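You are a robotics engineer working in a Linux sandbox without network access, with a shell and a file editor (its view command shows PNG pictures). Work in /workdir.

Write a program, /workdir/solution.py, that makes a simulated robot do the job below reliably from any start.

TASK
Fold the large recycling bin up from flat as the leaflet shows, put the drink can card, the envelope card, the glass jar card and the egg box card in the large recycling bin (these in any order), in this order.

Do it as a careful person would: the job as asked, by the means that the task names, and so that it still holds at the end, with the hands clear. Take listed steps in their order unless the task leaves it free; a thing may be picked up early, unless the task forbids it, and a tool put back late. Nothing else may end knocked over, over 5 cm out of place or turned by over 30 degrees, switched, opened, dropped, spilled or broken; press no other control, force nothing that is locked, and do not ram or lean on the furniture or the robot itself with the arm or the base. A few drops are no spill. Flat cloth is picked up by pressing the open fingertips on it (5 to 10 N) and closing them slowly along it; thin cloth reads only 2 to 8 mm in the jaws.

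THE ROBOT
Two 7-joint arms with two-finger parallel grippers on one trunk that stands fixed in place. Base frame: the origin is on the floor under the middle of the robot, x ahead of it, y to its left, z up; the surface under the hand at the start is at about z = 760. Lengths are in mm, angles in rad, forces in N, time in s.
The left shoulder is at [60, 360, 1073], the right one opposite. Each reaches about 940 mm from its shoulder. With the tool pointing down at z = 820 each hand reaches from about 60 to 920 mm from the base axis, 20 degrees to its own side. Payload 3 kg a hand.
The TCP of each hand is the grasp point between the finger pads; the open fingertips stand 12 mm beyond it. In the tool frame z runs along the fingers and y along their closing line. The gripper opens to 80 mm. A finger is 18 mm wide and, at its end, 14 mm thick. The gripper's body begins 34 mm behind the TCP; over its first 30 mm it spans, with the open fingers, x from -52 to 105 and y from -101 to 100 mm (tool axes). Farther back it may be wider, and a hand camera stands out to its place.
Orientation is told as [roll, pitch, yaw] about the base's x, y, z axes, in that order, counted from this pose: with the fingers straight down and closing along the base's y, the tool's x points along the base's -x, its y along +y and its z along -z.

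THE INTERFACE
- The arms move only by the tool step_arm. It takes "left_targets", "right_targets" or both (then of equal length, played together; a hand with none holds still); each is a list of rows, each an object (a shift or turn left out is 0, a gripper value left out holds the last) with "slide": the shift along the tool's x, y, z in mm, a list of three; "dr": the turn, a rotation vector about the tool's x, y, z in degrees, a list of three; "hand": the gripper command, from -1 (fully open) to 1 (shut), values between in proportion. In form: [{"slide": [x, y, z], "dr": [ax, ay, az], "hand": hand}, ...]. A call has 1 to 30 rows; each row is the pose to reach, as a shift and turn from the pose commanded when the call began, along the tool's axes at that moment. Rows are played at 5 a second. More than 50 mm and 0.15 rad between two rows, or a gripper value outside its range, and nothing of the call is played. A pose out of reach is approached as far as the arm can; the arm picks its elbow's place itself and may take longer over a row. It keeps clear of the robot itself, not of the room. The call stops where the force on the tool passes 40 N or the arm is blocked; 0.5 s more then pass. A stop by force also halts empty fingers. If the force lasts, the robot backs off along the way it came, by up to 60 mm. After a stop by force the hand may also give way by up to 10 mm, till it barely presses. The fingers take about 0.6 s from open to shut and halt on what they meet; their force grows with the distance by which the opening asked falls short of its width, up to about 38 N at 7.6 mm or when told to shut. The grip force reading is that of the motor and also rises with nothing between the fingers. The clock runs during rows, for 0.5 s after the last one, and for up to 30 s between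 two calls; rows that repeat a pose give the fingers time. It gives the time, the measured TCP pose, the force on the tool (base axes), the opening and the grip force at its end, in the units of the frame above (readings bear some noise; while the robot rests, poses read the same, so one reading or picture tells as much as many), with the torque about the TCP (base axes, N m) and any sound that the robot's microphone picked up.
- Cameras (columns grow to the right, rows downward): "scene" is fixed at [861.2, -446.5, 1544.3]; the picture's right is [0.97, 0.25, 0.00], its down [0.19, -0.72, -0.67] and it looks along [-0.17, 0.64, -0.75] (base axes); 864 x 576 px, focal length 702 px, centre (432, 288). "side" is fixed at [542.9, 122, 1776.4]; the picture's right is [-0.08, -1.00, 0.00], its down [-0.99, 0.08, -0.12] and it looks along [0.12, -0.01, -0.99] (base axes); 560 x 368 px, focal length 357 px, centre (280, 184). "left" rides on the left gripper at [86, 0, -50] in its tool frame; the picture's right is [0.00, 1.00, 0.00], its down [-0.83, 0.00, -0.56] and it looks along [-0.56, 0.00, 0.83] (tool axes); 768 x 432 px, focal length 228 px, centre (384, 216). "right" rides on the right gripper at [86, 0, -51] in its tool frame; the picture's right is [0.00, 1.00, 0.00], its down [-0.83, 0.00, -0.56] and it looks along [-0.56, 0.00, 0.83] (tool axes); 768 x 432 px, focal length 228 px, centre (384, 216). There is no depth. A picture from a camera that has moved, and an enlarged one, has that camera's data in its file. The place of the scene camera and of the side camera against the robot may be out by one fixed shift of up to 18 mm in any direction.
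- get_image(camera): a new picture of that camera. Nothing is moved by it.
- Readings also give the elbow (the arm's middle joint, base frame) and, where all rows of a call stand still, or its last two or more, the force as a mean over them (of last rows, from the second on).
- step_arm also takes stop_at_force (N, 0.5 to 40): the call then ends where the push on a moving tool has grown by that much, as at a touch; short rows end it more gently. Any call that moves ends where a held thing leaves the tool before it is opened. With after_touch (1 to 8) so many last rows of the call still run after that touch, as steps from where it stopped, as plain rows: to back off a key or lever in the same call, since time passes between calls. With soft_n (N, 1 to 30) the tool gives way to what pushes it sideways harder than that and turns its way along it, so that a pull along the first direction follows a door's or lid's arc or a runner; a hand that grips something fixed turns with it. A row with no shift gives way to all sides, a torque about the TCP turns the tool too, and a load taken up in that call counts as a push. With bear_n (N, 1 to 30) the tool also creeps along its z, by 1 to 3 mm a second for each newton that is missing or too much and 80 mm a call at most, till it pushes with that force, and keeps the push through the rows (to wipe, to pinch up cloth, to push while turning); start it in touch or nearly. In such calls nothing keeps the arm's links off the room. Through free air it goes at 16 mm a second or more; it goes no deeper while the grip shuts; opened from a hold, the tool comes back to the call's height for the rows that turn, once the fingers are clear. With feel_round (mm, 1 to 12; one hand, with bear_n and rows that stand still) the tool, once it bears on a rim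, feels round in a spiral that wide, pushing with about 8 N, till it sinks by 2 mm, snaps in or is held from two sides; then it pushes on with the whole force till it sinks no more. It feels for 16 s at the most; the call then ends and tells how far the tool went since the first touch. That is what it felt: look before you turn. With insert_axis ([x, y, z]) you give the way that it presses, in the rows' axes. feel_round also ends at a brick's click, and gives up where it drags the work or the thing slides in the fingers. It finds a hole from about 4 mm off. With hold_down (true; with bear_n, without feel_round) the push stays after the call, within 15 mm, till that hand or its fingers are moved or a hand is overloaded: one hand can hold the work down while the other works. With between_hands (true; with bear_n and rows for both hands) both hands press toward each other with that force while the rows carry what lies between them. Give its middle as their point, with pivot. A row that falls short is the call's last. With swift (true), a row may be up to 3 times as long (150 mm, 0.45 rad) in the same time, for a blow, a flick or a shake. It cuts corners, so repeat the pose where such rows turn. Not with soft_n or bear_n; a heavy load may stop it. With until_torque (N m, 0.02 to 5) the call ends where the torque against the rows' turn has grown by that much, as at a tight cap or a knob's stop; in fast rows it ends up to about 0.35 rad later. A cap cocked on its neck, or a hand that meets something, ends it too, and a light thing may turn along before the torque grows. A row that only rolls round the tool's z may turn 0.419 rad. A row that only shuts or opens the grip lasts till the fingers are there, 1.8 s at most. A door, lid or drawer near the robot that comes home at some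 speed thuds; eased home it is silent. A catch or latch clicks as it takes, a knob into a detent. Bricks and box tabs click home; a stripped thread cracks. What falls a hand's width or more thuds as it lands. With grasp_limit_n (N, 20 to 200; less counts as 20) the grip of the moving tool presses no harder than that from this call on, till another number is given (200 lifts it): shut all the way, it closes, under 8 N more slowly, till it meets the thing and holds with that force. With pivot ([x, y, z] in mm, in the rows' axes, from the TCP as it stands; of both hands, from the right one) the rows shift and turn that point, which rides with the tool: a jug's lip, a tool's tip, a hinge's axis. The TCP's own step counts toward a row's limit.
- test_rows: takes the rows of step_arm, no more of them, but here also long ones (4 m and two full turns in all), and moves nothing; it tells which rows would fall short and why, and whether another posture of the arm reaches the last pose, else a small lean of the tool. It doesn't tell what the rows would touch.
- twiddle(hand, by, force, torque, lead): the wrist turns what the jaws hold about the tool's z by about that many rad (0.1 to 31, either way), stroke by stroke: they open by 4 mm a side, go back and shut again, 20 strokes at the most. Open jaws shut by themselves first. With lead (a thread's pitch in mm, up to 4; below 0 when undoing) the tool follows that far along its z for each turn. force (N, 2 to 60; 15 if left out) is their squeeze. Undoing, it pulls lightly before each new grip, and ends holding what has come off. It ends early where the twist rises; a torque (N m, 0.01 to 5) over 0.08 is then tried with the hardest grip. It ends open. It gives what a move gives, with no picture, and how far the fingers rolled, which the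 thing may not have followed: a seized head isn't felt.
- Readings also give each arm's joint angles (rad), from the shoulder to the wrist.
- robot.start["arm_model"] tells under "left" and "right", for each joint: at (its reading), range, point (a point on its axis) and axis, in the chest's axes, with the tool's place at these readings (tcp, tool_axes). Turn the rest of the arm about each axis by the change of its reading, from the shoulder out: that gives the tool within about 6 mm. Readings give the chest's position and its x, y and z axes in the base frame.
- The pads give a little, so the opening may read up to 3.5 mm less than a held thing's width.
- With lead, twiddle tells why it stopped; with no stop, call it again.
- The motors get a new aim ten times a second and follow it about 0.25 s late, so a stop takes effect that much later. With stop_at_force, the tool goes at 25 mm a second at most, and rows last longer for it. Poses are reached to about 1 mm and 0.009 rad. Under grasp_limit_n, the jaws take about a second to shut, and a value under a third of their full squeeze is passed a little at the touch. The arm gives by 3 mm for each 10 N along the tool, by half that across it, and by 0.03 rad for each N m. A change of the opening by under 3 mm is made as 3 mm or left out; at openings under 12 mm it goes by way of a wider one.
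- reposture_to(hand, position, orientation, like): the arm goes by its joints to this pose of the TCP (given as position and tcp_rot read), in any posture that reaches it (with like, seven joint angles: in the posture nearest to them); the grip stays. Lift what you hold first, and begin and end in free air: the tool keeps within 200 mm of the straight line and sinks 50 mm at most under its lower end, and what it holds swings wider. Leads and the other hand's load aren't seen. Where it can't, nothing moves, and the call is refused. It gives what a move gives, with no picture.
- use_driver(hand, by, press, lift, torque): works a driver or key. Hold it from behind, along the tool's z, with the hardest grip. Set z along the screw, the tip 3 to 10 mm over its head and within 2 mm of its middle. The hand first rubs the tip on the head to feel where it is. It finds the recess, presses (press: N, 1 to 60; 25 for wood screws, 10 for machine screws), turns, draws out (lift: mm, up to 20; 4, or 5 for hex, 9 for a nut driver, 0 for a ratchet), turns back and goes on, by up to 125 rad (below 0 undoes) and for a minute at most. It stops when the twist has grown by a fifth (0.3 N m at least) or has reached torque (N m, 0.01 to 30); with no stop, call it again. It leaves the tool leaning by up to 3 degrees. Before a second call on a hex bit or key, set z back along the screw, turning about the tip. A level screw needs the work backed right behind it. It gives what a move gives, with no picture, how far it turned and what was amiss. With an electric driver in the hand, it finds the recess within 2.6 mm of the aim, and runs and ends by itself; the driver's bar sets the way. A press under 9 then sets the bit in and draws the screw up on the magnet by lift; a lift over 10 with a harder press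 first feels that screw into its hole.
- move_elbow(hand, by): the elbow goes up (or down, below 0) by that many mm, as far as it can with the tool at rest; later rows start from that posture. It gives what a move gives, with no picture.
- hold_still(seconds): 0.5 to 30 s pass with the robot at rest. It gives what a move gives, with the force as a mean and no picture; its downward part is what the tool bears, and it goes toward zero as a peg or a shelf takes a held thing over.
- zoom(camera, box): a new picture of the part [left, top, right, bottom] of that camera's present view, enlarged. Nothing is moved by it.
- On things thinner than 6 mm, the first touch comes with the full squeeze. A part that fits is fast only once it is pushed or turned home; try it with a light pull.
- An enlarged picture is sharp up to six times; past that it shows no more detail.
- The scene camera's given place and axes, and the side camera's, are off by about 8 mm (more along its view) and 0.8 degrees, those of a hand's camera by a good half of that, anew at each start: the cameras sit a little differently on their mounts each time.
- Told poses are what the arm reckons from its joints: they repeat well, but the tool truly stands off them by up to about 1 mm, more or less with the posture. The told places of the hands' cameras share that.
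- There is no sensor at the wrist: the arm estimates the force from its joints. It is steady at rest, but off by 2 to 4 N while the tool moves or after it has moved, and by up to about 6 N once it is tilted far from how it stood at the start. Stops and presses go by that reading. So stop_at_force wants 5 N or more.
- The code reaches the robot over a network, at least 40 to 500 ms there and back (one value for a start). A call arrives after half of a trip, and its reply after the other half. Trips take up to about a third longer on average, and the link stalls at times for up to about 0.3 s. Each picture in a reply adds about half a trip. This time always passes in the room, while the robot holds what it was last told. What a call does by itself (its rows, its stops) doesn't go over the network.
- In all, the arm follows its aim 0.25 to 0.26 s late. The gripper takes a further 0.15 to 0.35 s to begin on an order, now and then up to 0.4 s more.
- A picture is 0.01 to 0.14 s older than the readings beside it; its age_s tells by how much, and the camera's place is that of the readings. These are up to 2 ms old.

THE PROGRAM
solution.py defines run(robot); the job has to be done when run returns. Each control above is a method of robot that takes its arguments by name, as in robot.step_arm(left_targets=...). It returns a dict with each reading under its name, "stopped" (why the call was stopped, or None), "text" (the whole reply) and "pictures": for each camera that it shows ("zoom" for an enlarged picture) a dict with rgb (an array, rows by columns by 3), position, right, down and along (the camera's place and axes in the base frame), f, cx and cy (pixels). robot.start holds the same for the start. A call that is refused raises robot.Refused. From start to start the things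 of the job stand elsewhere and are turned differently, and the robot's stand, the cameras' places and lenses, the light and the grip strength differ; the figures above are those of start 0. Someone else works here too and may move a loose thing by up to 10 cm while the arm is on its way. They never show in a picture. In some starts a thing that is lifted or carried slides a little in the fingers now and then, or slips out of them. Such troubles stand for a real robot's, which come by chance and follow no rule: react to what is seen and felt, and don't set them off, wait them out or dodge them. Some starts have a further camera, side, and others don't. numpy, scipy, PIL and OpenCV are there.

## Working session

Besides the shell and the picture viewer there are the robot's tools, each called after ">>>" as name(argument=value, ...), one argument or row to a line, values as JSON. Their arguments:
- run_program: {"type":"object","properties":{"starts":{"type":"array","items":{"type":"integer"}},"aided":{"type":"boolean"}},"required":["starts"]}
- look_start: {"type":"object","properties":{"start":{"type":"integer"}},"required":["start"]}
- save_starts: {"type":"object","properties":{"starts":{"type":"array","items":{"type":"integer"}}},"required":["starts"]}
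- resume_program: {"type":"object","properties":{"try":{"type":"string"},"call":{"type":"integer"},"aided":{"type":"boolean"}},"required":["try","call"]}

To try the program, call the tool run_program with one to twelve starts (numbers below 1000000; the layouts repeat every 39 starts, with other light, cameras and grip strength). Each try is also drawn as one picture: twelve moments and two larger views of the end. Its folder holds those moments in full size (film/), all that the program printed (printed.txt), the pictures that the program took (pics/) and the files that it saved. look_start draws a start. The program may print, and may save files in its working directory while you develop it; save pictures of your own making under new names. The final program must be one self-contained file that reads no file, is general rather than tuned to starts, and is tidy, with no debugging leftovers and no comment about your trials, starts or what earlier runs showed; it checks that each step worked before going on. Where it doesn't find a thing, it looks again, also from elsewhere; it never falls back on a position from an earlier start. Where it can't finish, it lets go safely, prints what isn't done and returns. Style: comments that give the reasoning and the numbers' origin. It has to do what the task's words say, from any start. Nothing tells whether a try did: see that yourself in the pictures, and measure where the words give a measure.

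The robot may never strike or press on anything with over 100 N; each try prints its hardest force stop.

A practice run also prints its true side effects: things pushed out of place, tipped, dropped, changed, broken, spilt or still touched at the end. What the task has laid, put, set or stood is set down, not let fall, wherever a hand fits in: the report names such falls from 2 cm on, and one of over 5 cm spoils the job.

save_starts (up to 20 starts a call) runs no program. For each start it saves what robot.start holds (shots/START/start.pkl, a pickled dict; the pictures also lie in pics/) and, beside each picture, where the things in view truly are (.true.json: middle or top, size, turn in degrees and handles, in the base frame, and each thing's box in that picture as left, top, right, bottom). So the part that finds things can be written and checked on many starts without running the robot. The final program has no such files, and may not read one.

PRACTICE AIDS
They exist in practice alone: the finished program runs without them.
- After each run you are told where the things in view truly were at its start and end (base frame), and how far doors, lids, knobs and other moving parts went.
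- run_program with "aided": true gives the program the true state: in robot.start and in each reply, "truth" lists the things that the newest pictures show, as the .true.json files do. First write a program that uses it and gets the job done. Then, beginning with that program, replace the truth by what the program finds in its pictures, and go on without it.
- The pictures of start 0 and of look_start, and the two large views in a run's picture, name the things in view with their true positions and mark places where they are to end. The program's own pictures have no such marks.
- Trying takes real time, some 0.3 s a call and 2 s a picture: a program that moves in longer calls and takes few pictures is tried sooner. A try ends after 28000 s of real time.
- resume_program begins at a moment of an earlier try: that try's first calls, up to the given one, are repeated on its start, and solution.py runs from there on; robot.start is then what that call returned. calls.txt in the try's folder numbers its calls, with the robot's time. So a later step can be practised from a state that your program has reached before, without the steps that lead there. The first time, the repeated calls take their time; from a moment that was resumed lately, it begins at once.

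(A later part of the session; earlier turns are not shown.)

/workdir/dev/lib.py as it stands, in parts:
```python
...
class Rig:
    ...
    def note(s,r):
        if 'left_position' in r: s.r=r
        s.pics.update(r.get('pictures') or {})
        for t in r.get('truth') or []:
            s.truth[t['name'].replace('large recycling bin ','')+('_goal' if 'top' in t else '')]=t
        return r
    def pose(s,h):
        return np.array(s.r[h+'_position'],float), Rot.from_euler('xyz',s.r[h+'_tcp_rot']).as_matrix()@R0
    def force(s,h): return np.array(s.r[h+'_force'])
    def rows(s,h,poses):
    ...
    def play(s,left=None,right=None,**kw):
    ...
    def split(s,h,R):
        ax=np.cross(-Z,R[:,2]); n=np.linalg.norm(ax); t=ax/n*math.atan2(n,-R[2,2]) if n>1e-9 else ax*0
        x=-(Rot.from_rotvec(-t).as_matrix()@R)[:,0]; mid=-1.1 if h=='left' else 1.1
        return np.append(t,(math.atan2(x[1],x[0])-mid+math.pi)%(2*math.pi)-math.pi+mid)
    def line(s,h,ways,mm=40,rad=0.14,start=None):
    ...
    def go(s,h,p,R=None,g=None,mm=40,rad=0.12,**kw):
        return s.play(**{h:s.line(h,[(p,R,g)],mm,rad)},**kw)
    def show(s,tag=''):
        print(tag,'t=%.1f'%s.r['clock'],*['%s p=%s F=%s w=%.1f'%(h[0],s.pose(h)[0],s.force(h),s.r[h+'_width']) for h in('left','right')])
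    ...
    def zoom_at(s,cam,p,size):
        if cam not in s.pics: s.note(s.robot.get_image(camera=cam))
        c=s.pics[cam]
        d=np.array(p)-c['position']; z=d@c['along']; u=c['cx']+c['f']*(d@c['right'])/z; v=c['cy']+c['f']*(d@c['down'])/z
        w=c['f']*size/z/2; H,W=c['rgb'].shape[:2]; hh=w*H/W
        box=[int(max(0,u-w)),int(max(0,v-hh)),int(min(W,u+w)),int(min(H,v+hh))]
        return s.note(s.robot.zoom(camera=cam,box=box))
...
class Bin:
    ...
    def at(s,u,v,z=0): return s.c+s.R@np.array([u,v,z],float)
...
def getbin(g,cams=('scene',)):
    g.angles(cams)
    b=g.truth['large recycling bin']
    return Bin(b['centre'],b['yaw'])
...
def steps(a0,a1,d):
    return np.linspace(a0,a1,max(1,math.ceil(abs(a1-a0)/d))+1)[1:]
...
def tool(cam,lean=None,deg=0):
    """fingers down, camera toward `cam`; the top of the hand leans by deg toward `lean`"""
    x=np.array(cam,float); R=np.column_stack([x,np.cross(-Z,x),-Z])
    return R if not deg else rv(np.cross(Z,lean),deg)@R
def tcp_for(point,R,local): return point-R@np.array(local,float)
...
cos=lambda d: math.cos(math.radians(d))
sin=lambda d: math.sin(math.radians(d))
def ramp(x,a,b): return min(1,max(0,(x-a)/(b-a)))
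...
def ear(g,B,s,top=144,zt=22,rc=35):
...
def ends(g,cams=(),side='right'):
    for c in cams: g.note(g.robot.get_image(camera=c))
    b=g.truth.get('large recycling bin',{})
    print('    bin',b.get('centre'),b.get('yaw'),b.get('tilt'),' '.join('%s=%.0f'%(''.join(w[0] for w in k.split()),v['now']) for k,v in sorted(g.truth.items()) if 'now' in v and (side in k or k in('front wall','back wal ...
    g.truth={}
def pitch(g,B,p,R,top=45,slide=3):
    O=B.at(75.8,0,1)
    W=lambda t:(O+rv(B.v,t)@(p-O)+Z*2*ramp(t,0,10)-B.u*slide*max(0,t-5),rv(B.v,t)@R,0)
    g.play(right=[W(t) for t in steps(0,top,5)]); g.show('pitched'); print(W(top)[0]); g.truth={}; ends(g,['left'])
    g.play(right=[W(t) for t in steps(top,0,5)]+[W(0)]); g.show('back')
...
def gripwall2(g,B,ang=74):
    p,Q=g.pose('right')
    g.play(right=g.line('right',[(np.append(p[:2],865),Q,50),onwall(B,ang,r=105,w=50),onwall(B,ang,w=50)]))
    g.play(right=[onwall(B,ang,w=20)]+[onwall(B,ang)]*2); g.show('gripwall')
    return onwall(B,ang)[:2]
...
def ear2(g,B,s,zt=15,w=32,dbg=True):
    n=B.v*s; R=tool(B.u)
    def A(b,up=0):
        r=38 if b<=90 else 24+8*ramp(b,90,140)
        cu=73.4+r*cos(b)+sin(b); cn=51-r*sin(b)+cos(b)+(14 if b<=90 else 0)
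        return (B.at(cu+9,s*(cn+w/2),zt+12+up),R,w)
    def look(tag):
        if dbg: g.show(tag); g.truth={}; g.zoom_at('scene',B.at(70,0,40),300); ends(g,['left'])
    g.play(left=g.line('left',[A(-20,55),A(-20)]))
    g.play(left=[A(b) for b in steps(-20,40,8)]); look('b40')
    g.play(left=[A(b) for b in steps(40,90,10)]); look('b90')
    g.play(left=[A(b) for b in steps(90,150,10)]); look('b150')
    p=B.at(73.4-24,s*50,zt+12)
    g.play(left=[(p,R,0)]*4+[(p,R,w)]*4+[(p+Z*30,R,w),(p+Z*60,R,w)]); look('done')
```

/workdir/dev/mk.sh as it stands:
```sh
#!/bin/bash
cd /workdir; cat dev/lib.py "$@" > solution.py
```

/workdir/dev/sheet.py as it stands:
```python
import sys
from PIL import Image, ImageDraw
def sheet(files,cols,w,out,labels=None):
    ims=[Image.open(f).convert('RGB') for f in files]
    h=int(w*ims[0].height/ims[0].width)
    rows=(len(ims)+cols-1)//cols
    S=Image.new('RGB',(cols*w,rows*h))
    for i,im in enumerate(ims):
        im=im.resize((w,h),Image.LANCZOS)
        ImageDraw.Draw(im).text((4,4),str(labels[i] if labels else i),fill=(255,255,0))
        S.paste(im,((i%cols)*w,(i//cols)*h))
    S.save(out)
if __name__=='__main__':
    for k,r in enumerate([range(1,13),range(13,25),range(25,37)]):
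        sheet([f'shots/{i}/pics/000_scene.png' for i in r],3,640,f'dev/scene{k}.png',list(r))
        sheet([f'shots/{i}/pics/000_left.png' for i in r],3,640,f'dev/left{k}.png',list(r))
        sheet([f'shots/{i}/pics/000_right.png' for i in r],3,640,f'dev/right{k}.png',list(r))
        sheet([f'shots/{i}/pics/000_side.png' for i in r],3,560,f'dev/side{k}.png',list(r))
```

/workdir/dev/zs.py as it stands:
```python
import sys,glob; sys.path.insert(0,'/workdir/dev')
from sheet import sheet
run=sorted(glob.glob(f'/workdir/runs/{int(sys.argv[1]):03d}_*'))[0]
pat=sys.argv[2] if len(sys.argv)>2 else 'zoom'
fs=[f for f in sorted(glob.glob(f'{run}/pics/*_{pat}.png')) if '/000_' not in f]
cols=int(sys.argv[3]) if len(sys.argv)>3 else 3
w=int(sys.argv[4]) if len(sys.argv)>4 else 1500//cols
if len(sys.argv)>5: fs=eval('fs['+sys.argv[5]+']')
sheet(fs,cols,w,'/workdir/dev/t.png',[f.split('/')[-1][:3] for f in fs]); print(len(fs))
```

```bash
cd /workdir; sed -n 14,24p runs/034_start17/calls.txt; head -12 runs/034_start17/printed.txt | cut -c1-200; python3 - <<'EOF'
s=open('dev/lib.py').read()
s=s.replace("""    g.play(left=[(p,R,0)]*4+[(p,R,w)]*4+[(p+Z*30,R,w),(p+Z*60,R,w)]); look('done')""",
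"""    g.play(left=[(p,R,0)]*4+[(p,R,w)]*3+[A(b) for b in (140,120,100,85,75)]+[A(75,30),A(75,60)]); look('done')""")
s+='''
def flap(g,B,dbg=True):
    w=80; Rt=117.2
    R=tool(B.v); sg=np.sign(R[:,1]@B.u); lead=np.array([0,-sg*(w/2+14),12])
    P=lambda d,z,v=0: (tcp_for(B.at(75.8+d,v,1+z),R,lead),R,w)
    def look(tag):
        if dbg: g.show(tag); print('   ',[l for l in g.r['text'].split('\\n') if 'sound' in l or 'click' in l]); g.truth={}; g.zoom_at('scene',B.at(70,0,50),330); ends(g,['left'])
    g.play(left=g.line('left',[P(Rt+9,90,25),P(Rt+9,5,25)])); look('before')
    def A(t): return P(Rt*cos(t)+sin(t),max(5,Rt*sin(t)-30+14*ramp(t,15,75)),25-25*ramp(t,45,90))
    g.play(left=[A(t) for t in steps(5,50,5)]); look('a50')
    def C(t): return P(-2.4*ramp(t,90,135)+45*cos(t)+sin(t),58+45*sin(t)-cos(t),0)
    g.play(left=[A(t) for t in steps(50,90,6)]+[C(t) for t in steps(90,180,8)]); look('c180')
    Q=lambda ui,uo,z: (B.at((ui+uo)/2,0,z+12),R,uo-ui)
    g.play(left=[Q(42,122,54),Q(42,122,49),Q(42,108,49),Q(42,94,49),Q(42,84,49),Q(42,79,49)]); look('z49')
    g.play(left=[Q(43,79,z) for z in (44,39,34)]+[Q(46,79,28),Q(50,79,22)]); look('z22')
    g.play(left=[Q(ui,78,20) for ui in (54,58,62,66)]); look('w12')
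    g.play(left=[(B.at(73.4,0,32),R,0)]*3); look('shut')
'''
open('dev/lib.py','w').write(s)
EOF
cat > dev/e21.py <<'EOF'
def run(robot):
    g=Rig(robot); B=getbin(g)
    ear(g,B,-1,top=135); B=getbin(g)
    g.go('left',B.at(160,0,120),tool(B.u))
    p,R=gripwall2(g,B,89); B=getbin(g)
    for s in (-1,1): ear2(g,B,s,dbg=False); B=getbin(g,('scene','left'))
    g.go('left',B.at(230,0,150),tool(B.v))
    pitch(g,B,p,R); B=getbin(g)
    flap(g,B)
EOF
dev/mk.sh dev/e21.py
```

```text
14 40.1 s step_arm
15 40.3 s get_image
16 49.0 s hold_still
17 52.0 s step_arm
18 52.1 s get_image
19 54.6 s step_arm
20 54.8 s get_image
21 57.1 s step_arm
22 58.7 s step_arm
23 58.8 s get_image
24 61.3 s step_arm
hold t=5.3 l p=[595.3 179.7 995.2] F=[0.1 0.6 0.8] w=79.9 r p=[632.4  50.9 775.5] F=[-8.1 -4.6 24.3] w=75.8
   bin [635.0, 206.0, 761.0] 88.0 0 bw=0 fw=0 lbe=0 lfe=-0 liw=1 low=-0 lwt=-0
touch -0.18 t=11.4 l p=[506.5 206.  773.1] F=[-0.1 -0.6  0.8] w=0.0 r p=[632.7  51.1 775.5] F=[-8.3 -4.3 24.6] w=75.8
top t=17.9 l p=[614.5 201.5 795.2] F=[-6.8  0.  11.8] w=0.0 r p=[634.7  51.5 775.6] F=[-1.6 -1.9 24.5] w=76.2
   bin [641.0, 206.0, 761.0] 87.0 0 bw=150 fw=0 lbe=-10 lfe=1 liw=1 low=-0 lwt=-1 rbe=-10 row=0 rwt=0
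   bin [641.0, 206.0, 761.0] 87.0 0 bw=91 fw=0 lbe=-12 lfe=1 liw=1 low=-0 lwt=-1 rbe=-12 row=0
   bin [641.0, 206.0, 761.0] 87.0 0 bw=91 fw=0 lbe=-12 lfe=1 liw=1 low=-0 lwt=-1 rbe=-12 row=0
touch 0.72 t=33.7 l p=[769.5 194.1 774. ] F=[-0.1  0.8  1.7] w=0.0 r p=[634.8  51.6 775.6] F=[-2.  -1.8 24.7] w=76.2
top t=40.1 l p=[663.3 199.5 797.4] F=[ 6.5 -2.2 10.8] w=0.0 r p=[634.3  51.8 775.3] F=[-3.3 -1.2 24.6] w=76.2
   bin [637.0, 207.0, 761.0] 88.0 0 bw=91 fw=148 lbe=-12 lfe=-9 liw=1 low=-0 lwt=-1 rbe=-12 rfe=-9 row=0
   bin [638.0, 207.0, 761.0] 88.0 0 fw=91 lbe=-12 lfe=-12 liw=1 low=-0 lwt=-1 rfe=-12
   bin [638.0, 207.0, 761.0] 88.0 0 lbe=-12 lfe=-12 liw=1 low=-0 lwt=-1 rbe=-12 rfe=-12 riw=0 row=0 rwt=0
```

>>> resume_program(
  try="034_start17",
  call=17,
  aided=true,
)

```text
start 17: the program ran to its end; ended at 123 s after 52 calls; force stops 0; side effects: big bin back is still touched; big bin right side is still touched; big bin right inner is still touched; picture: runs/035_start17/film.png
truly, at the start (base frame, mm): large recycling bin middle [634.0, 206.0, 761.0], turned 89.0 degrees; drink can card middle [639.0, -148.0, 786.0], turned -113.0 degrees; large recycling bin top [630.0, 206.0, 762.0], turned 89.0 degrees; envelope card middle [603.0, -233.0, 786.0], turned -113.0 degrees; glass jar card middle [681.0, -191.0, 786.0], turned -113.0 degrees; egg box card middle [645.0, -276.0, 786.0], turned -113.0 degrees; large recycling bin back wall middle [554.0, 208.0, 761.0], turned to -0.0 degrees (shut 90.0, open 0.0); large recycling bin left back ear middle [554.0, 113.0, 761.0], turned to 0.0 degrees (shut 90.0, open 0.0); large recycling bin left outer wall middle [631.0, 102.0, 761.0], turned to 0.0 degrees (shut 90.0, open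 0.0); large recycling bin left wall top middle [631.0, 71.0, 761.0], turned to -0.0 degrees (shut 90.0, open 0.0); large recycling bin front wall middle [714.0, 204.0, 761.0], turned to -0.0 degrees (shut 90.0, open 0.0); large recycling bin right back ear middle [559.0, 304.0, 761.0], turned to -0.0 degrees (shut 90.0, open 0.0); large recycling bin left front ear middle [709.0, 109.0, 761.0], turned to -0.0 degrees (shut 90.0, open 0.0); large recycling bin right outer wall middle [637.0, 311.0, 761.0], turned to 0.0 degrees (shut 90.0, open 0.0); large recycling bin left inner wall middle [630.0, 41.0, 761.0], turned to -0.0 degrees (shut 90.0, open 0.0); glue tube card middle [663.0, -234.0, 786.0], turned -113.0 degrees
truly, at the end (base frame, mm): large recycling bin middle [637.0, 207.0, 761.0], turned 88.0 degrees; drink can card middle [639.0, -148.0, 786.0], turned -113.0 degrees; large recycling bin top [633.0, 207.0, 762.0], turned 88.0 degrees; envelope card middle [603.0, -233.0, 786.0], turned -113.0 degrees; glass jar card middle [681.0, -191.0, 786.0], turned -113.0 degrees; egg box card middle [645.0, -276.0, 786.0], turned -113.0 degrees; large recycling bin right inner wall middle [639.0, 278.0, 792.0], turned to 108.9 degrees (shut 90.0, open 0.0); large recycling bin right outer wall middle [639.0, 283.0, 790.0], turned to 90.0 degrees (shut 90.0, open 0.0); large recycling bin right wall top middle [639.0, 280.0, 819.0], turned to 71.3 degrees (shut 90.0, open 0.0); large recycling bin right front ear middle [669.0, 280.0, 789.0], turned to 89.5 degrees (shut 90.0, open 0.0); large recycling bin right back ear middle [610.0, 282.0, 788.0], turned to 89.5 degrees (shut 90.0, open 0.0); large recycling bin left back ear middle [578.0, 114.0,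 788.0], turned to -12.3 degrees (shut 90.0, open 0.0); large recycling bin back wall middle [585.0, 209.0, 790.0], turned to 89.6 degrees (shut 90.0, open 0.0); large recycling bin left outer wall middle [633.0, 103.0, 761.0], turned to 0.4 degrees (shut 90.0, open 0.0); large recycling bin front wall middle [689.0, 205.0, 790.0], turned to 86.7 degrees (shut 90.0, open 0.0); large recycling bin left wall top middle [632.0, 72.0, 762.0], turned to -0.6 degrees (shut 90.0, open 0.0)
truly, parts that move: large recycling bin back wall turns from 90 (shut) to 0 (open) degrees: -0 at the start, -0 to 153.6 on the way, 89.6 at the end; large recycling bin left back ear turns from 90 (shut) to 0 (open) degrees: 0 at the start, -27.5 to 0 on the way, -12.3 at the end; large recycling bin left outer wall turns from 90 (shut) to 0 (open) degrees: 0 at the start, -0.1 to 0.5 on the way, 0.4 at the end; large recycling bin left wall top turns from 90 (shut) to 0 (open) degrees: -0 at the start, -1 to -0 on the way, -0.6 at the end; large recycling bin front wall turns from 90 (shut) to 0 (open) degrees: -0 at the start, -0 to 153.7 on the way, 86.7 at the end; large recycling bin right back ear turns from 90 (shut) to 0 (open) degrees: -0 at the start, -27.5 to 148.2 on the way, 89.5 at the end; large recycling bin left front ear turns from 90 (shut) to 0 (open) degrees: -0 at the start, -27.6 to 1.3 on the way, -12.3 at the end; large recycling bin right outer wall turns from 90 (shut) to 0 (open) degrees: 0 at the start, 0 to 90.4 on the way, 90 at the end
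.2 -0.1] w=4.1 r p=[634.2  52.  775.7] F=[-3.4 -2.2 25.1] w=76.2
   bin [638.0, 207.0, 761.0] 88.0 0 fw=83 lbe=-12 lfe=-12 liw=1 low=-0 lwt=-1 rbe=-12 rfe=70 row=0 rwt=0
gripwall t=71.2 l p=[644.  367.  879.3] F=[-0.2 -1.4  0.9] w=25.2 r p=[583.8 148.6 804.4] F=[-0.2  0.5 -0.5] w=1.5
   bin [637.0, 206.0, 761.0] 88.0 0 bw=89 fw=83 lbe=-12 lfe=-12 liw=1 low=0 lwt=-1 rfe=70 riw=0 rwt=0
   bin [637.0, 207.0, 761.0] 88.0 0 bw=89 fw=87 lbe=-12 lfe=-12 low=0 lwt=-1 rbe=-12 rfe=88 row=0 rwt=0
   bin [637.0, 207.0, 761.0] 88.0 0 bw=89 lbe=-12 lfe=-12 low=0 lwt=-1 rbe=86 rfe=88 riw=-0 row=0 rwt=0
pitched t=101.2 l p=[644.7 436.  910.9] F=[-0.6 -0.8  0.7] w=31.4 r p=[581.1  99.1 890.3] F=[0.6 0.  0.8] w=1.5
[582.   99.8 890.1]
    bin [633.0, 109.0, 818.0] 88.0 45 bw=89 fw=87 rbe=86 rfe=88 row=42
back t=104.1 l p=[644.7 436.  911. ] F=[-0.6 -1.2  0.6] w=31.4 r p=[583.6 149.4 804.9] F=[-1.2 -0.3 -0.2] w=1.5
   bin [637.0, 208.0, 761.0] 88.0 0 bw=89 fw=87 lbe=-12 lfe=-12 liw=1 low=0 lwt=-1 rbe=86 rfe=87 riw=1
before t=106.0 l p=[621.1 464.7 778.5] F=[-0.5 -0.6  0.8] w=79.9 r p=[583.6 149.2 804.8] F=[-1.7 -0.3  1.2] w=1.5
    []
    bin [637.0, 207.0, 761.0] 88.0 0 bw=89 fw=87 rbe=86 riw=1 rwt=1
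a50 t=108.9 l p=[621.9 415.5 840.9] F=[-0.6  1.6  0.6] w=79.5 r p=[583.7 149.1 804.8] F=[-0.9 -0.4 -0.2] w=1.5
    []
    bin [637.0, 207.0, 761.0] 88.0 0 bw=89 fw=87 riw=10 row=41 rwt=10
c180 t=113.8 l p=[640.1 289.6 832.3] F=[-0.4  0.6  0.6] w=79.5 r p=[583.6 149.3 804.8] F=[-1.1  0.2  0.3] w=1.5
    []
    bin [637.0, 207.0, 761.0] 88.0 0 bw=89 fw=87 rbe=90 rfe=90 riw=12 row=90 rwt=78
z49 t=116.1 l p=[638.6 269.  820.3] F=[0.6 0.2 0.8] w=37.4 r p=[583.6 149.1 804.8] F=[-1.3  0.6  0.8] w=1.5
    []
    bin [637.0, 207.0, 761.0] 88.0 0 bw=89 fw=87 rbe=90 rfe=90 riw=15 row=90 rwt=96
z22 t=118.3 l p=[639.7 272.  793.7] F=[ 1.  -0.5  0. ] w=29.6 r p=[583.7 149.5 804.8] F=[-1.   1.8 -0.1] w=1.5
    []
    bin [637.0, 208.0, 761.0] 88.0 0 bw=89 fw=87 rbe=90 rfe=90 riw=47 row=90 rwt=104
STOPPED stopped in row 4 (left hand): the held thing left the tool; the commanded pose is now the 
w12 t=121.2 l p=[639.  280.6 792.4] F=[ 0.  -1.8  0.8] w=12.6 r p=[583.5 149.1 804.8] F=[-1.2  0.8 -0.1] w=1.5
    []
    bin [637.0, 207.0, 761.0] 88.0 0 bw=89 fw=87 rbe=89 rfe=89 riw=100 row=89 rwt=76
shut t=122.9 l p=[640.5 280.7 791.7] F=[ 0.8 -0.2  1.1] w=5.9 r p=[583.5 149.  804.8] F=[-0.8  0.3  0.4] w=1.5
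    []
    bin [637.0, 207.0, 761.0] 88.0 0 bw=90 fw=87 rbe=90 rfe=90 riw=109 row=90 rwt=71
```

```bash
cd /workdir; python3 dev/zs.py 35 zoom 4 400; head -16 runs/035_start17/printed.txt | cut -c1-200
```

```text
7
   bin [638.0, 207.0, 761.0] 88.0 0 fw=91 lbe=-12 lfe=-12 liw=1 low=-0 lwt=-1 rfe=-12
fork t=55.3 l p=[694.5 313.3 794. ] F=[ 0.8 -0.9  0.4] w=4.1 r p=[634.2  52.  775.7] F=[-3.2 -1.9 24.8] w=76.2
ear 90 t=58.1 l p=[658.8 280.7 793.5] F=[ 0.1  0.2 -0.4] w=4.1 r p=[634.2  52.  775.7] F=[-3.  -1.  24.1] w=76.2
ear 135 t=60.8 l p=[667.7 254.5 794.5] F=[-0.9 -0.2 -0.1] w=4.1 r p=[634.2  52.  775.7] F=[-3.4 -2.2 25.1] w=76.2
   bin [638.0, 207.0, 761.0] 88.0 0 fw=83 lbe=-12 lfe=-12 liw=1 low=-0 lwt=-1 rbe=-12 rfe=70 row=0 rwt=0
gripwall t=71.2 l p=[644.  367.  879.3] F=[-0.2 -1.4  0.9] w=25.2 r p=[583.8 148.6 804.4] F=[-0.2  0.5 -0.5] w=1.5
   bin [637.0, 206.0, 761.0] 88.0 0 bw=89 fw=83 lbe=-12 lfe=-12 liw=1 low=0 lwt=-1 rfe=70 riw=0 rwt=0
   bin [637.0, 207.0, 761.0] 88.0 0 bw=89 fw=87 lbe=-12 lfe=-12 low=0 lwt=-1 rbe=-12 rfe=88 row=0 rwt=0
   bin [637.0, 207.0, 761.0] 88.0 0 bw=89 lbe=-12 lfe=-12 low=0 lwt=-1 rbe=86 rfe=88 riw=-0 row=0 rwt=0
pitched t=101.2 l p=[644.7 436.  910.9] F=[-0.6 -0.8  0.7] w=31.4 r p=[581.1  99.1 890.3] F=[0.6 0.  0.8] w=1.5
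[582.   99.8 890.1]
    bin [633.0, 109.0, 818.0] 88.0 45 bw=89 fw=87 rbe=86 rfe=88 row=42
back t=104.1 l p=[644.7 436.  911. ] F=[-0.6 -1.2  0.6] w=31.4 r p=[583.6 149.4 804.9] F=[-1.2 -0.3 -0.2] w=1.5
   bin [637.0, 208.0, 761.0] 88.0 0 bw=89 fw=87 lbe=-12 lfe=-12 liw=1 low=0 lwt=-1 rbe=86 rfe=87 riw=1
before t=106.0 l p=[621.1 464.7 778.5] F=[-0.5 -0.6  0.8] w=79.9 r p=[583.6 149.2 804.8] F=[-1.7 -0.3  1.2] w=1.5
    []
```

View /workdir/dev/t.png

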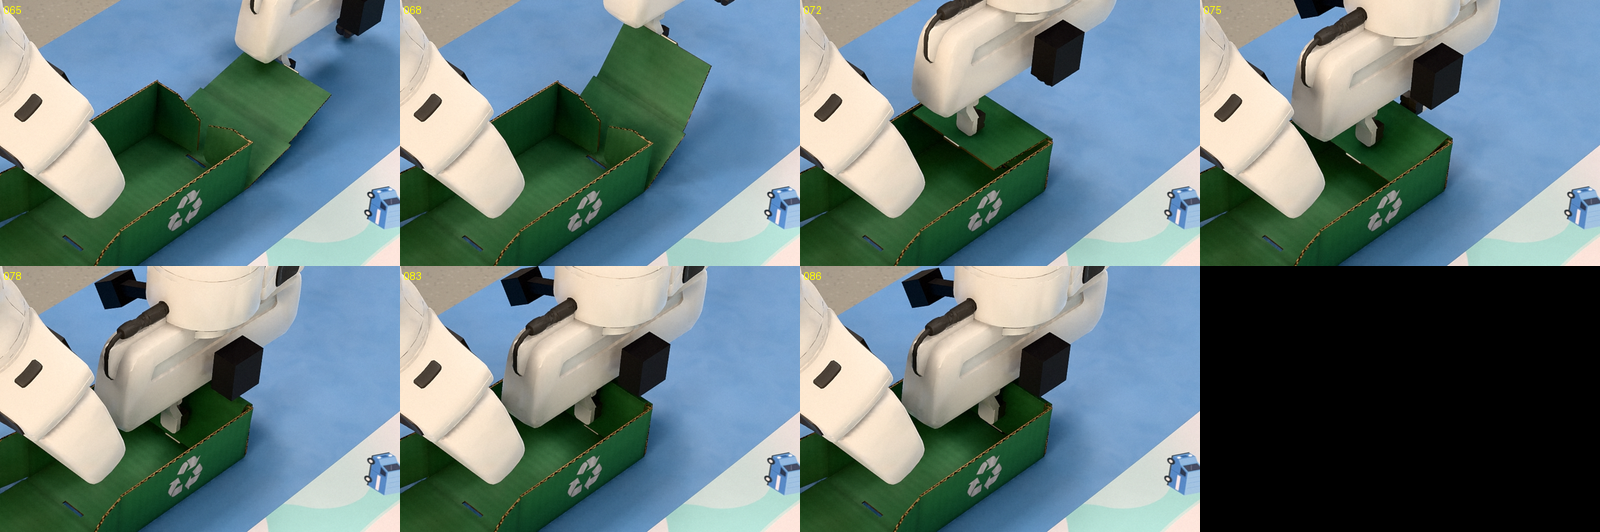

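```bash
cd /workdir; tail -4 runs/035_start17/calls.txt; cat > dev/e22.py <<'EOF'
def run(robot):
    g=Rig(robot); B=Bin((637,207),88); R=tool(B.v)
    print([k for k in robot.start])
    def look(tag):
        g.show(tag); print('   ',[l for l in g.r['text'].split('\n') if ':' not in l or l.split(':')[0].split('_')[0].split()[0] not in ('left','right','chest','clock')]); g.truth={}; g.zoom_at('scene',B.at(70,0,50),250); ends(g,['left'])
    P=lambda z,w:(B.at(73.4,0,z+12),R,w)
    g.play(left=[P(20,14)]*4); look('w14')
    g.play(left=[P(20,9)]*4); look('w9')
    g.play(left=[P(z,9) for z in steps(20,4,1.5)],stop_at_force=15); look('palm')
    z=g.pose('left')[0][2]-772
    g.play(left=[P(z,0)]*4); look('shut')
    g.play(left=[P(z+5,30)]*4+[P(50,30),P(90,30)]); look('open')
EOF
dev/mk.sh dev/e22.py
```

```text
66 121.6 s get_image
67 122.9 s step_arm
68 123.1 s zoom
69 123.3 s get_image
```

>>> resume_program(
  try="035_start17",
  call=67,
  aided=true,
)

```text
start 17: the program ran to its end; ended at 134 s after 16 calls; force stops 0; side effects: big bin back is still touched; picture: runs/036_start17/film.png
truly, at the start (base frame, mm): large recycling bin middle [634.0, 206.0, 761.0], turned 89.0 degrees; drink can card middle [639.0, -148.0, 786.0], turned -113.0 degrees; large recycling bin top [630.0, 206.0, 762.0], turned 89.0 degrees; envelope card middle [603.0, -233.0, 786.0], turned -113.0 degrees; glass jar card middle [681.0, -191.0, 786.0], turned -113.0 degrees; egg box card middle [645.0, -276.0, 786.0], turned -113.0 degrees; large recycling bin back wall middle [554.0, 208.0, 761.0], turned to -0.0 degrees (shut 90.0, open 0.0); large recycling bin left back ear middle [554.0, 113.0, 761.0], turned to 0.0 degrees (shut 90.0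, open 0.0); large recycling bin left outer wall middle [631.0, 102.0, 761.0], turned to 0.0 degrees (shut 90.0, open 0.0); large recycling bin left wall top middle [631.0, 71.0, 761.0], turned to -0.0 degrees (shut 90.0, open 0.0); large recycling bin front wall middle [714.0, 204.0, 761.0], turned to -0.0 degrees (shut 90.0, open 0.0); large recycling bin right back ear middle [559.0, 304.0, 761.0], turned to -0.0 degrees (shut 90.0, open 0.0); large recycling bin left front ear middle [709.0, 109.0, 761.0], turned to -0.0 degrees (shut 90.0, open 0.0); large recycling bin right outer wall middle [637.0, 311.0, 761.0], turned to 0.0 degrees (shut 90.0, open 0.0); large recycling bin left inner wall middle [630.0, 41.0, 761.0], turned to -0.0 degrees (shut 90.0, open 0.0); glue tube card middle [663.0, -234.0, 786.0], turned -113.0 degrees
truly, at the end (base frame, mm): large recycling bin middle [637.0, 207.0, 761.0], turned 88.0 degrees; drink can card middle [639.0, -148.0, 786.0], turned -113.0 degrees; large recycling bin top [633.0, 207.0, 762.0], turned 88.0 degrees; envelope card middle [603.0, -233.0, 786.0], turned -113.0 degrees; glass jar card middle [681.0, -191.0, 786.0], turned -113.0 degrees; egg box card middle [645.0, -276.0, 786.0], turned -113.0 degrees; large recycling bin left back ear middle [578.0, 114.0, 788.0], turned to -12.3 degrees (shut 90.0, open 0.0); large recycling bin right wall top middle [639.0, 281.0, 819.0], turned to 73.6 degrees (shut 90.0, open 0.0); large recycling bin back wall middle [586.0, 209.0, 790.0], turned to 89.4 degrees (shut 90.0, open 0.0); large recycling bin right inner wall middle [639.0, 278.0, 792.0], turned to 105.2 degrees (shut 90.0, open 0.0); large recycling bin right outer wall middle [639.0, 283.0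, 790.0], turned to 89.6 degrees (shut 90.0, open 0.0); large recycling bin right front ear middle [669.0, 280.0, 789.0], turned to 89.4 degrees (shut 90.0, open 0.0); large recycling bin right back ear middle [610.0, 282.0, 788.0], turned to 89.5 degrees (shut 90.0, open 0.0); large recycling bin left outer wall middle [634.0, 103.0, 761.0], turned to 0.4 degrees (shut 90.0, open 0.0); large recycling bin left wall top middle [633.0, 72.0, 761.0], turned to -0.6 degrees (shut 90.0, open 0.0); large recycling bin front wall middle [689.0, 205.0, 790.0], turned to 86.7 degrees (shut 90.0, open 0.0)
truly, parts that move: large recycling bin back wall turns from 90 (shut) to 0 (open) degrees: -0 at the start, -0 to 91.1 on the way, 89.4 at the end; large recycling bin left back ear turns from 90 (shut) to 0 (open) degrees: 0 at the start, -12.4 to 0 on the way, -12.3 at the end; large recycling bin left outer wall turns from 90 (shut) to 0 (open) degrees: 0 at the start, 0 to 0.5 on the way, 0.4 at the end; large recycling bin left wall top turns from 90 (shut) to 0 (open) degrees: -0 at the start, -1 to -0 on the way, -0.6 at the end; large recycling bin front wall turns from 90 (shut) to 0 (open) degrees: -0 at the start, -0 to 91 on the way, 86.7 at the end; large recycling bin right back ear turns from 90 (shut) to 0 (open) degrees: -0 at the start, -12.4 to 148.2 on the way, 89.5 at the end; large recycling bin left front ear turns from 90 (shut) to 0 (open) degrees: -0 at the start, -12.4 to -0 on the way, -12.3 at the end; large recycling bin right outer wall turns from 90 (shut) to 0 (open) degrees: 0 at the start, 0 to 90.4 on the way, 89.6 at the end
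['stopped', 'text', 'clock', 'left_position', 'left_tcp_rot', 'left_force', 'left_mean force', 'left_torque', 'left_width', 'left_gripper_force', 'left_joint angles', 'left_elbow', 'right_position', 'right_tcp_rot', 'right_force', 'right_mean force', 'right_torque', 'right_width', 'right_gripper_force', 'right_joint angles', 'right_elbow', "left joints allow a turn about the tool's z of", 'chest position', 'chest axes', 'truth', 'pictures', 'arm_model']
w14 t=124.3 l p=[639.  280.4 791.6] F=[ 0.2 -0.4  0.3] w=14.1 r p=[583.7 149.  804.5] F=[-0.4  1.4 -0.6] w=1.5
    []
    bin [637.0, 207.0, 761.0] 88.0 0 bw=89 fw=87 rbe=89 rfe=89 riw=97 row=89 rwt=77
w9 t=126.5 l p=[639.9 280.3 792.2] F=[-0.5 -1.5  0.4] w=8.5 r p=[583.8 148.9 804.6] F=[-0.1  0.5 -0.5] w=1.5
    []
    bin [637.0, 207.0, 761.0] 88.0 0 bw=89 fw=87 rbe=90 rfe=89 riw=103 row=90 rwt=74
palm t=129.7 l p=[639.9 279.8 786.4] F=[ 0.8 -1.   1.2] w=8.5 r p=[583.7 148.8 804.4] F=[-0.2  0.4 -0.3] w=1.5
    ["stopped in row 10 (left hand): the force on the tool changed by as much as was asked; the commanded pose now lies on the row's line, as far along as the tool got"]
    bin [637.0, 207.0, 761.0] 88.0 0 bw=89 fw=87 rbe=90 rfe=89 riw=103 row=90 rwt=74
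shut t=131.6 l p=[639.7 281.  786.7] F=[ 1.4 -1.3  2.5] w=5.9 r p=[583.6 148.9 804.8] F=[-0.8  0.2  0.2] w=1.5
    []
    bin [636.0, 207.0, 761.0] 88.0 0 bw=89 fw=87 rbe=90 rfe=90 riw=106 row=90 rwt=74
open t=133.9 l p=[639.3 280.2 860.8] F=[-0.4 -0.1 -0.8] w=30.0 r p=[583.9 148.8 804.5] F=[ 0.6  0.3 -0.2] w=1.5
    []
    bin [637.0, 207.0, 761.0] 88.0 0 bw=89 fw=87 rbe=90 rfe=89 riw=105 row=90 rwt=74
```

```bash
cd /workdir; python3 dev/zs.py 36 zoom 3 500
```

```text
5
```

View /workdir/dev/t.png

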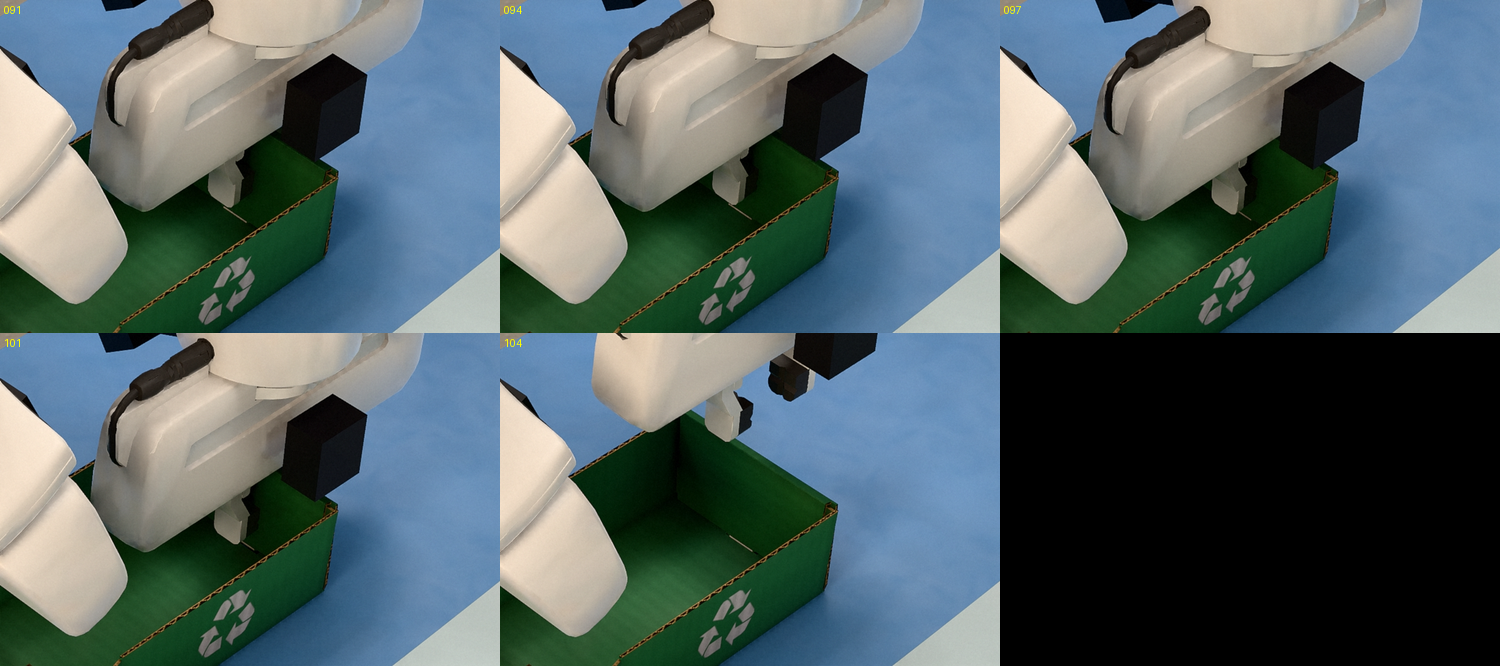

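```bash
cd /workdir; tail -3 runs/036_start17/calls.txt; python3 - <<'EOF'
s=open('dev/lib.py').read()
s=s.replace("""        s.pics.update(r.get('pictures') or {})
""","""        s.pics.update(r.get('pictures') or {})
        for k in r:
            if k.split('_')[0].split()[0] not in ('left','right','chest','clock','stopped','text','truth','pictures','arm'): print('  KEY',k,r[k])
        for l in r['text'].split('\\n'):
            if 'click' in l or 'sound' in l or 'thud' in l or 'heard' in l: print('  SOUND',l[:200])
""")
open('dev/lib.py','w').write(s)
EOF
cat > dev/e22.py <<'EOF'
def run(robot):
    g=Rig(robot); B=Bin((637,207),88); R=tool(B.u)
    def look(tag):
        g.show(tag); g.truth={}; g.zoom_at('scene',B.at(70,0,30),200); ends(g,['left'])
    P=lambda v,z:(B.at(50,-(v+14),z+12),R,0)
    g.play(left=g.line('left',[P(60,80),P(60,40),P(55,40)]))
    g.play(left=[P(v,40) for v in (54,53,52,51,50,50)]); look('push')
    g.play(left=g.line('left',[P(60,40),P(60,75)])); look('off')
    T=lambda z:(B.at(73.4,0,z+12),R,0)
    g.play(left=g.line('left',[T(75),T(63)]))
    g.play(left=[T(z) for z in steps(63,50,1)],stop_at_force=20); look('press')
    g.play(left=g.line('left',[T(120)])); look('up')
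EOF
dev/mk.sh dev/e22.py
```

```text
81 133.9 s step_arm
82 134.1 s zoom
83 134.3 s get_image
```

>>> resume_program(
  try="036_start17",
  call=81,
  aided=true,
)

```text
start 17: the program ran to its end; ended at 148 s after 15 calls; force stops 0; side effects: big bin back is still touched; picture: runs/037_start17/film.png
truly, at the start (base frame, mm): large recycling bin middle [634.0, 206.0, 761.0], turned 89.0 degrees; drink can card middle [639.0, -148.0, 786.0], turned -113.0 degrees; large recycling bin top [630.0, 206.0, 762.0], turned 89.0 degrees; envelope card middle [603.0, -233.0, 786.0], turned -113.0 degrees; glass jar card middle [681.0, -191.0, 786.0], turned -113.0 degrees; egg box card middle [645.0, -276.0, 786.0], turned -113.0 degrees; large recycling bin back wall middle [554.0, 208.0, 761.0], turned to -0.0 degrees (shut 90.0, open 0.0); large recycling bin left back ear middle [554.0, 113.0, 761.0], turned to 0.0 degrees (shut 90.0, open 0.0); large recycling bin left outer wall middle [631.0, 102.0, 761.0], turned to 0.0 degrees (shut 90.0, open 0.0); large recycling bin left wall top middle [631.0, 71.0, 761.0], turned to -0.0 degrees (shut 90.0, open 0.0); large recycling bin front wall middle [714.0, 204.0, 761.0], turned to -0.0 degrees (shut 90.0, open 0.0); large recycling bin right back ear middle [559.0, 304.0, 761.0], turned to -0.0 degrees (shut 90.0, open 0.0); large recycling bin left front ear middle [709.0, 109.0, 761.0], turned to -0.0 degrees (shut 90.0, open 0.0); large recycling bin right outer wall middle [637.0, 311.0, 761.0], turned to 0.0 degrees (shut 90.0, open 0.0); large recycling bin left inner wall middle [630.0, 41.0, 761.0], turned to -0.0 degrees (shut 90.0, open 0.0); glue tube card middle [663.0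, -234.0, 786.0], turned -113.0 degrees
truly, at the end (base frame, mm): large recycling bin middle [637.0, 207.0, 761.0], turned 88.0 degrees; drink can card middle [639.0, -148.0, 786.0], turned -113.0 degrees; large recycling bin top [633.0, 207.0, 762.0], turned 88.0 degrees; envelope card middle [603.0, -233.0, 786.0], turned -113.0 degrees; glass jar card middle [681.0, -191.0, 786.0], turned -113.0 degrees; egg box card middle [645.0, -276.0, 786.0], turned -113.0 degrees; large recycling bin left back ear middle [578.0, 114.0, 788.0], turned to -12.3 degrees (shut 90.0, open 0.0); large recycling bin back wall middle [586.0, 208.0, 790.0], turned to 89.3 degrees (shut 90.0, open 0.0); large recycling bin right wall top middle [639.0, 281.0, 819.0], turned to 74.0 degrees (shut 90.0, open 0.0); large recycling bin left outer wall middle [634.0, 102.0, 761.0], turned to 0.4 degrees (shut 90.0, open 0.0); large recycling bin right inner wall middle [639.0, 277.0, 792.0], turned to 104.0 degrees (shut 90.0, open 0.0); large recycling bin left wall top middle [633.0, 72.0, 761.0], turned to -0.6 degrees (shut 90.0, open 0.0); large recycling bin right outer wall middle [639.0, 283.0, 790.0], turned to 89.6 degrees (shut 90.0, open 0.0); large recycling bin right back ear middle [610.0, 281.0, 788.0], turned to 89.5 degrees (shut 90.0, open 0.0); large recycling bin right front ear middle [668.0, 280.0, 788.0], turned to 89.4 degrees (shut 90.0, open 0.0); large recycling bin left front ear middle [690.0, 110.0, 788.0], turned to -12.3 degrees (shut 90.0, open 0.0)
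truly, parts that move: large recycling bin back wall turns from 90 (shut) to 0 (open) degrees: -0 at the start, -0 to 89.6 on the way, 89.3 at the end; large recycling bin left back ear turns from 90 (shut) to 0 (open) degrees: 0 at the start, -12.3 to 0 on the way, -12.3 at the end; large recycling bin left outer wall turns from 90 (shut) to 0 (open) degrees: 0 at the start, 0 to 0.4 on the way, 0.4 at the end; large recycling bin left wall top turns from 90 (shut) to 0 (open) degrees: -0 at the start, -0.6 to -0 on the way, -0.6 at the end; large recycling bin front wall turns from 90 (shut) to 0 (open) degrees: -0 at the start, -0 to 90.5 on the way, 89.2 at the end; large recycling bin right back ear turns from 90 (shut) to 0 (open) degrees: -0 at the start, -0 to 89.5 on the way, 89.5 at the end; large recycling bin left front ear turns from 90 (shut) to 0 (open) degrees: -0 at the start, -12.3 to -0 on the way, -12.3 at the end; large recycling bin right outer wall turns from 90 (shut) to 0 (open) degrees: 0 at the start, 0 to 90 on the way, 89.6 at the end
push t=139.2 l p=[703.1 254.4 812.8] F=[ 1.8 -0.9 -0.5] w=0.0 r p=[583.4 148.9 804.9] F=[-0.9  0.6 -0.5] w=1.5
  KEY taken 
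  KEY 6.78 times; it has an f, cx and cy of its own 
  KEY taken 
    bin [636.0, 207.0, 761.0] 88.0 0 bw=90 fw=90 rbe=90 rfe=90 riw=105 row=90 rwt=74
off t=141.1 l p=[712.  254.5 846.9] F=[-0.4 -0.9  0.4] w=0.0 r p=[583.5 148.8 805. ] F=[-0.4  0.3 -0.8] w=1.5
  KEY 6.78 times; it has an f, cx and cy of its own 
  KEY taken 
    bin [637.0, 207.0, 761.0] 88.0 0 bw=89 fw=89 rfe=90 riw=105 row=90 rwt=74
press t=146.2 l p=[640.1 280.5 832.7] F=[-0.3 -0.9  2.1] w=0.0 r p=[583.7 148.5 804.9] F=[-0.5  0.4 -0.3] w=1.5
  KEY 6.78 times; it has an f, cx and cy of its own 
  KEY taken 
    bin [637.0, 207.0, 761.0] 88.0 0 bw=89 fw=89 rbe=89 rfe=89 riw=104 row=90 rwt=74
up t=147.9 l p=[638.4 280.5 891.5] F=[ 0.2  0.2 -0.2] w=0.0 r p=[583.5 148.7 805. ] F=[-0.3  0.  -0.1] w=1.5
  KEY 6.78 times; it has an f, cx and cy of its own 
  KEY taken 
    bin [637.0, 207.0, 761.0] 88.0 0 bw=89 rbe=90 rfe=89 riw=104 row=90 rwt=74
```

```bash
cd /workdir; ls runs/037_start17/pics | head -30; python3 -c "
import cv2,glob,numpy as np
a=cv2.imread(sorted(glob.glob('runs/037_start17/pics/*zoom.png'))[-1]); b=cv2.imread(sorted(glob.glob('runs/035_start17/pics/*zoom.png'))[1])
cv2.imwrite('dev/t.png',np.hstack([cv2.resize(a[100:576,200:700],None,fx=1.6,fy=1.6),cv2.resize(b[0:476,250:750],None,fx=1.6,fy=1.6)]))"
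```

```text
109_scene.json
109_scene.png
110_zoom.json
110_zoom.png
111_left.json
111_left.png
113_zoom.json
113_zoom.png
114_left.json
114_left.png
117_zoom.json
117_zoom.png
118_left.json
118_left.png
121_zoom.json
121_zoom.png
122_left.json
122_left.png
```

View /workdir/dev/t.png

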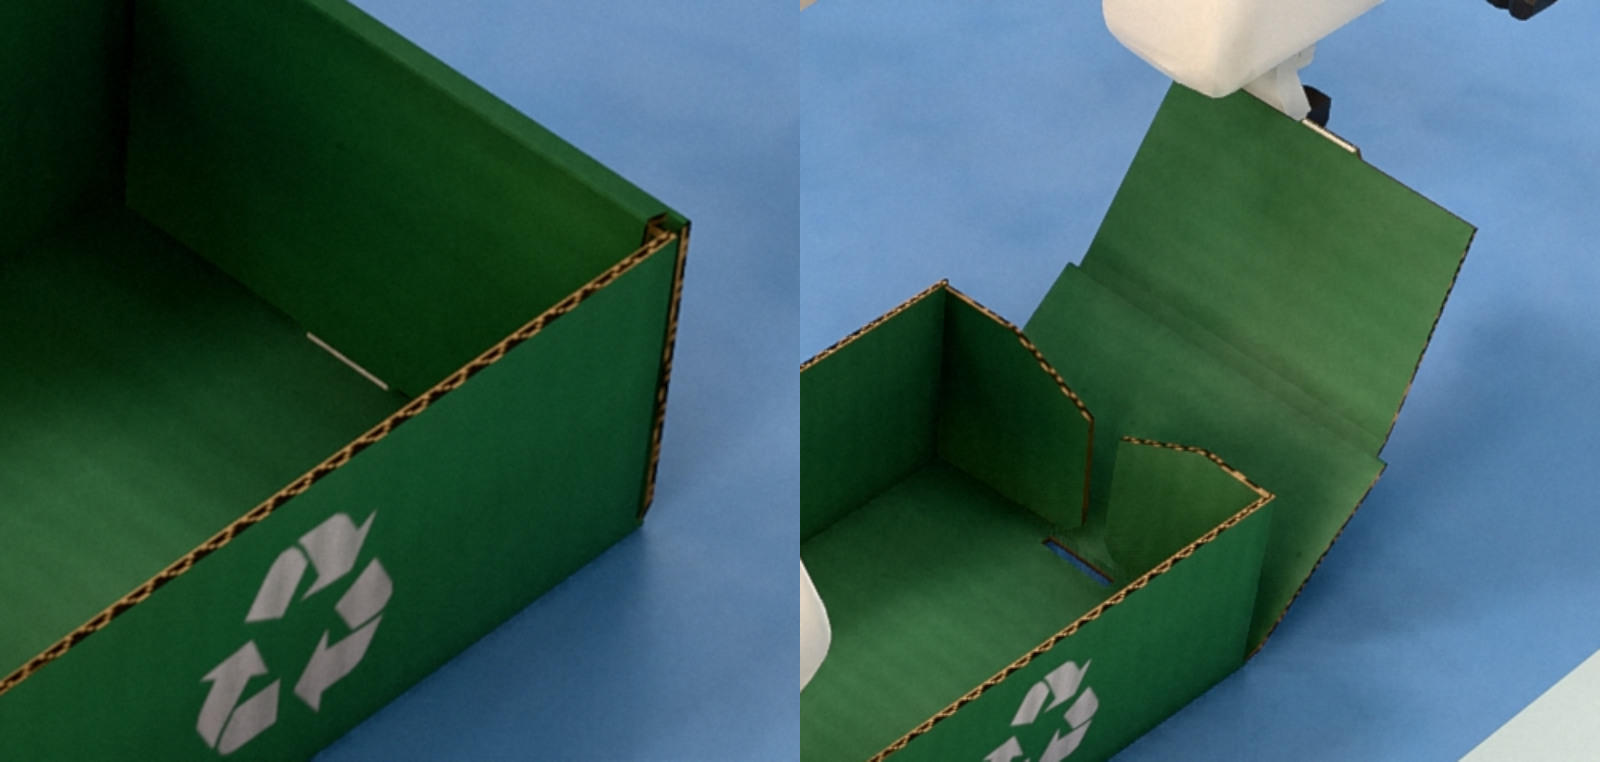

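```bash
cd /workdir; sed -i "s/'pictures','arm'): print/'pictures','arm','taken') and 'times' not in k: print/" dev/lib.py; cat > dev/e22.py <<'EOF'
def run(robot):
    g=Rig(robot); B=Bin((637,207),88); R=tool(B.v)
    def look(tag):
        g.show(tag); g.truth={}; g.zoom_at('scene',B.at(70,0,30),200); ends(g,['left'])
    P=lambda z,w:(B.at(73.4,0,z+12),R,w)
    g.play(left=[P(20,14)]*4+[P(z,14) for z in (17,15,13,11,10,10)]); look('w14 press')
    g.play(left=[P(10,0)]*5); look('shut')
    g.play(left=[P(14,30)]*4+[P(50,30),P(90,30)]); look('open')
EOF
dev/mk.sh dev/e22.py
```

```text
(no output)
```

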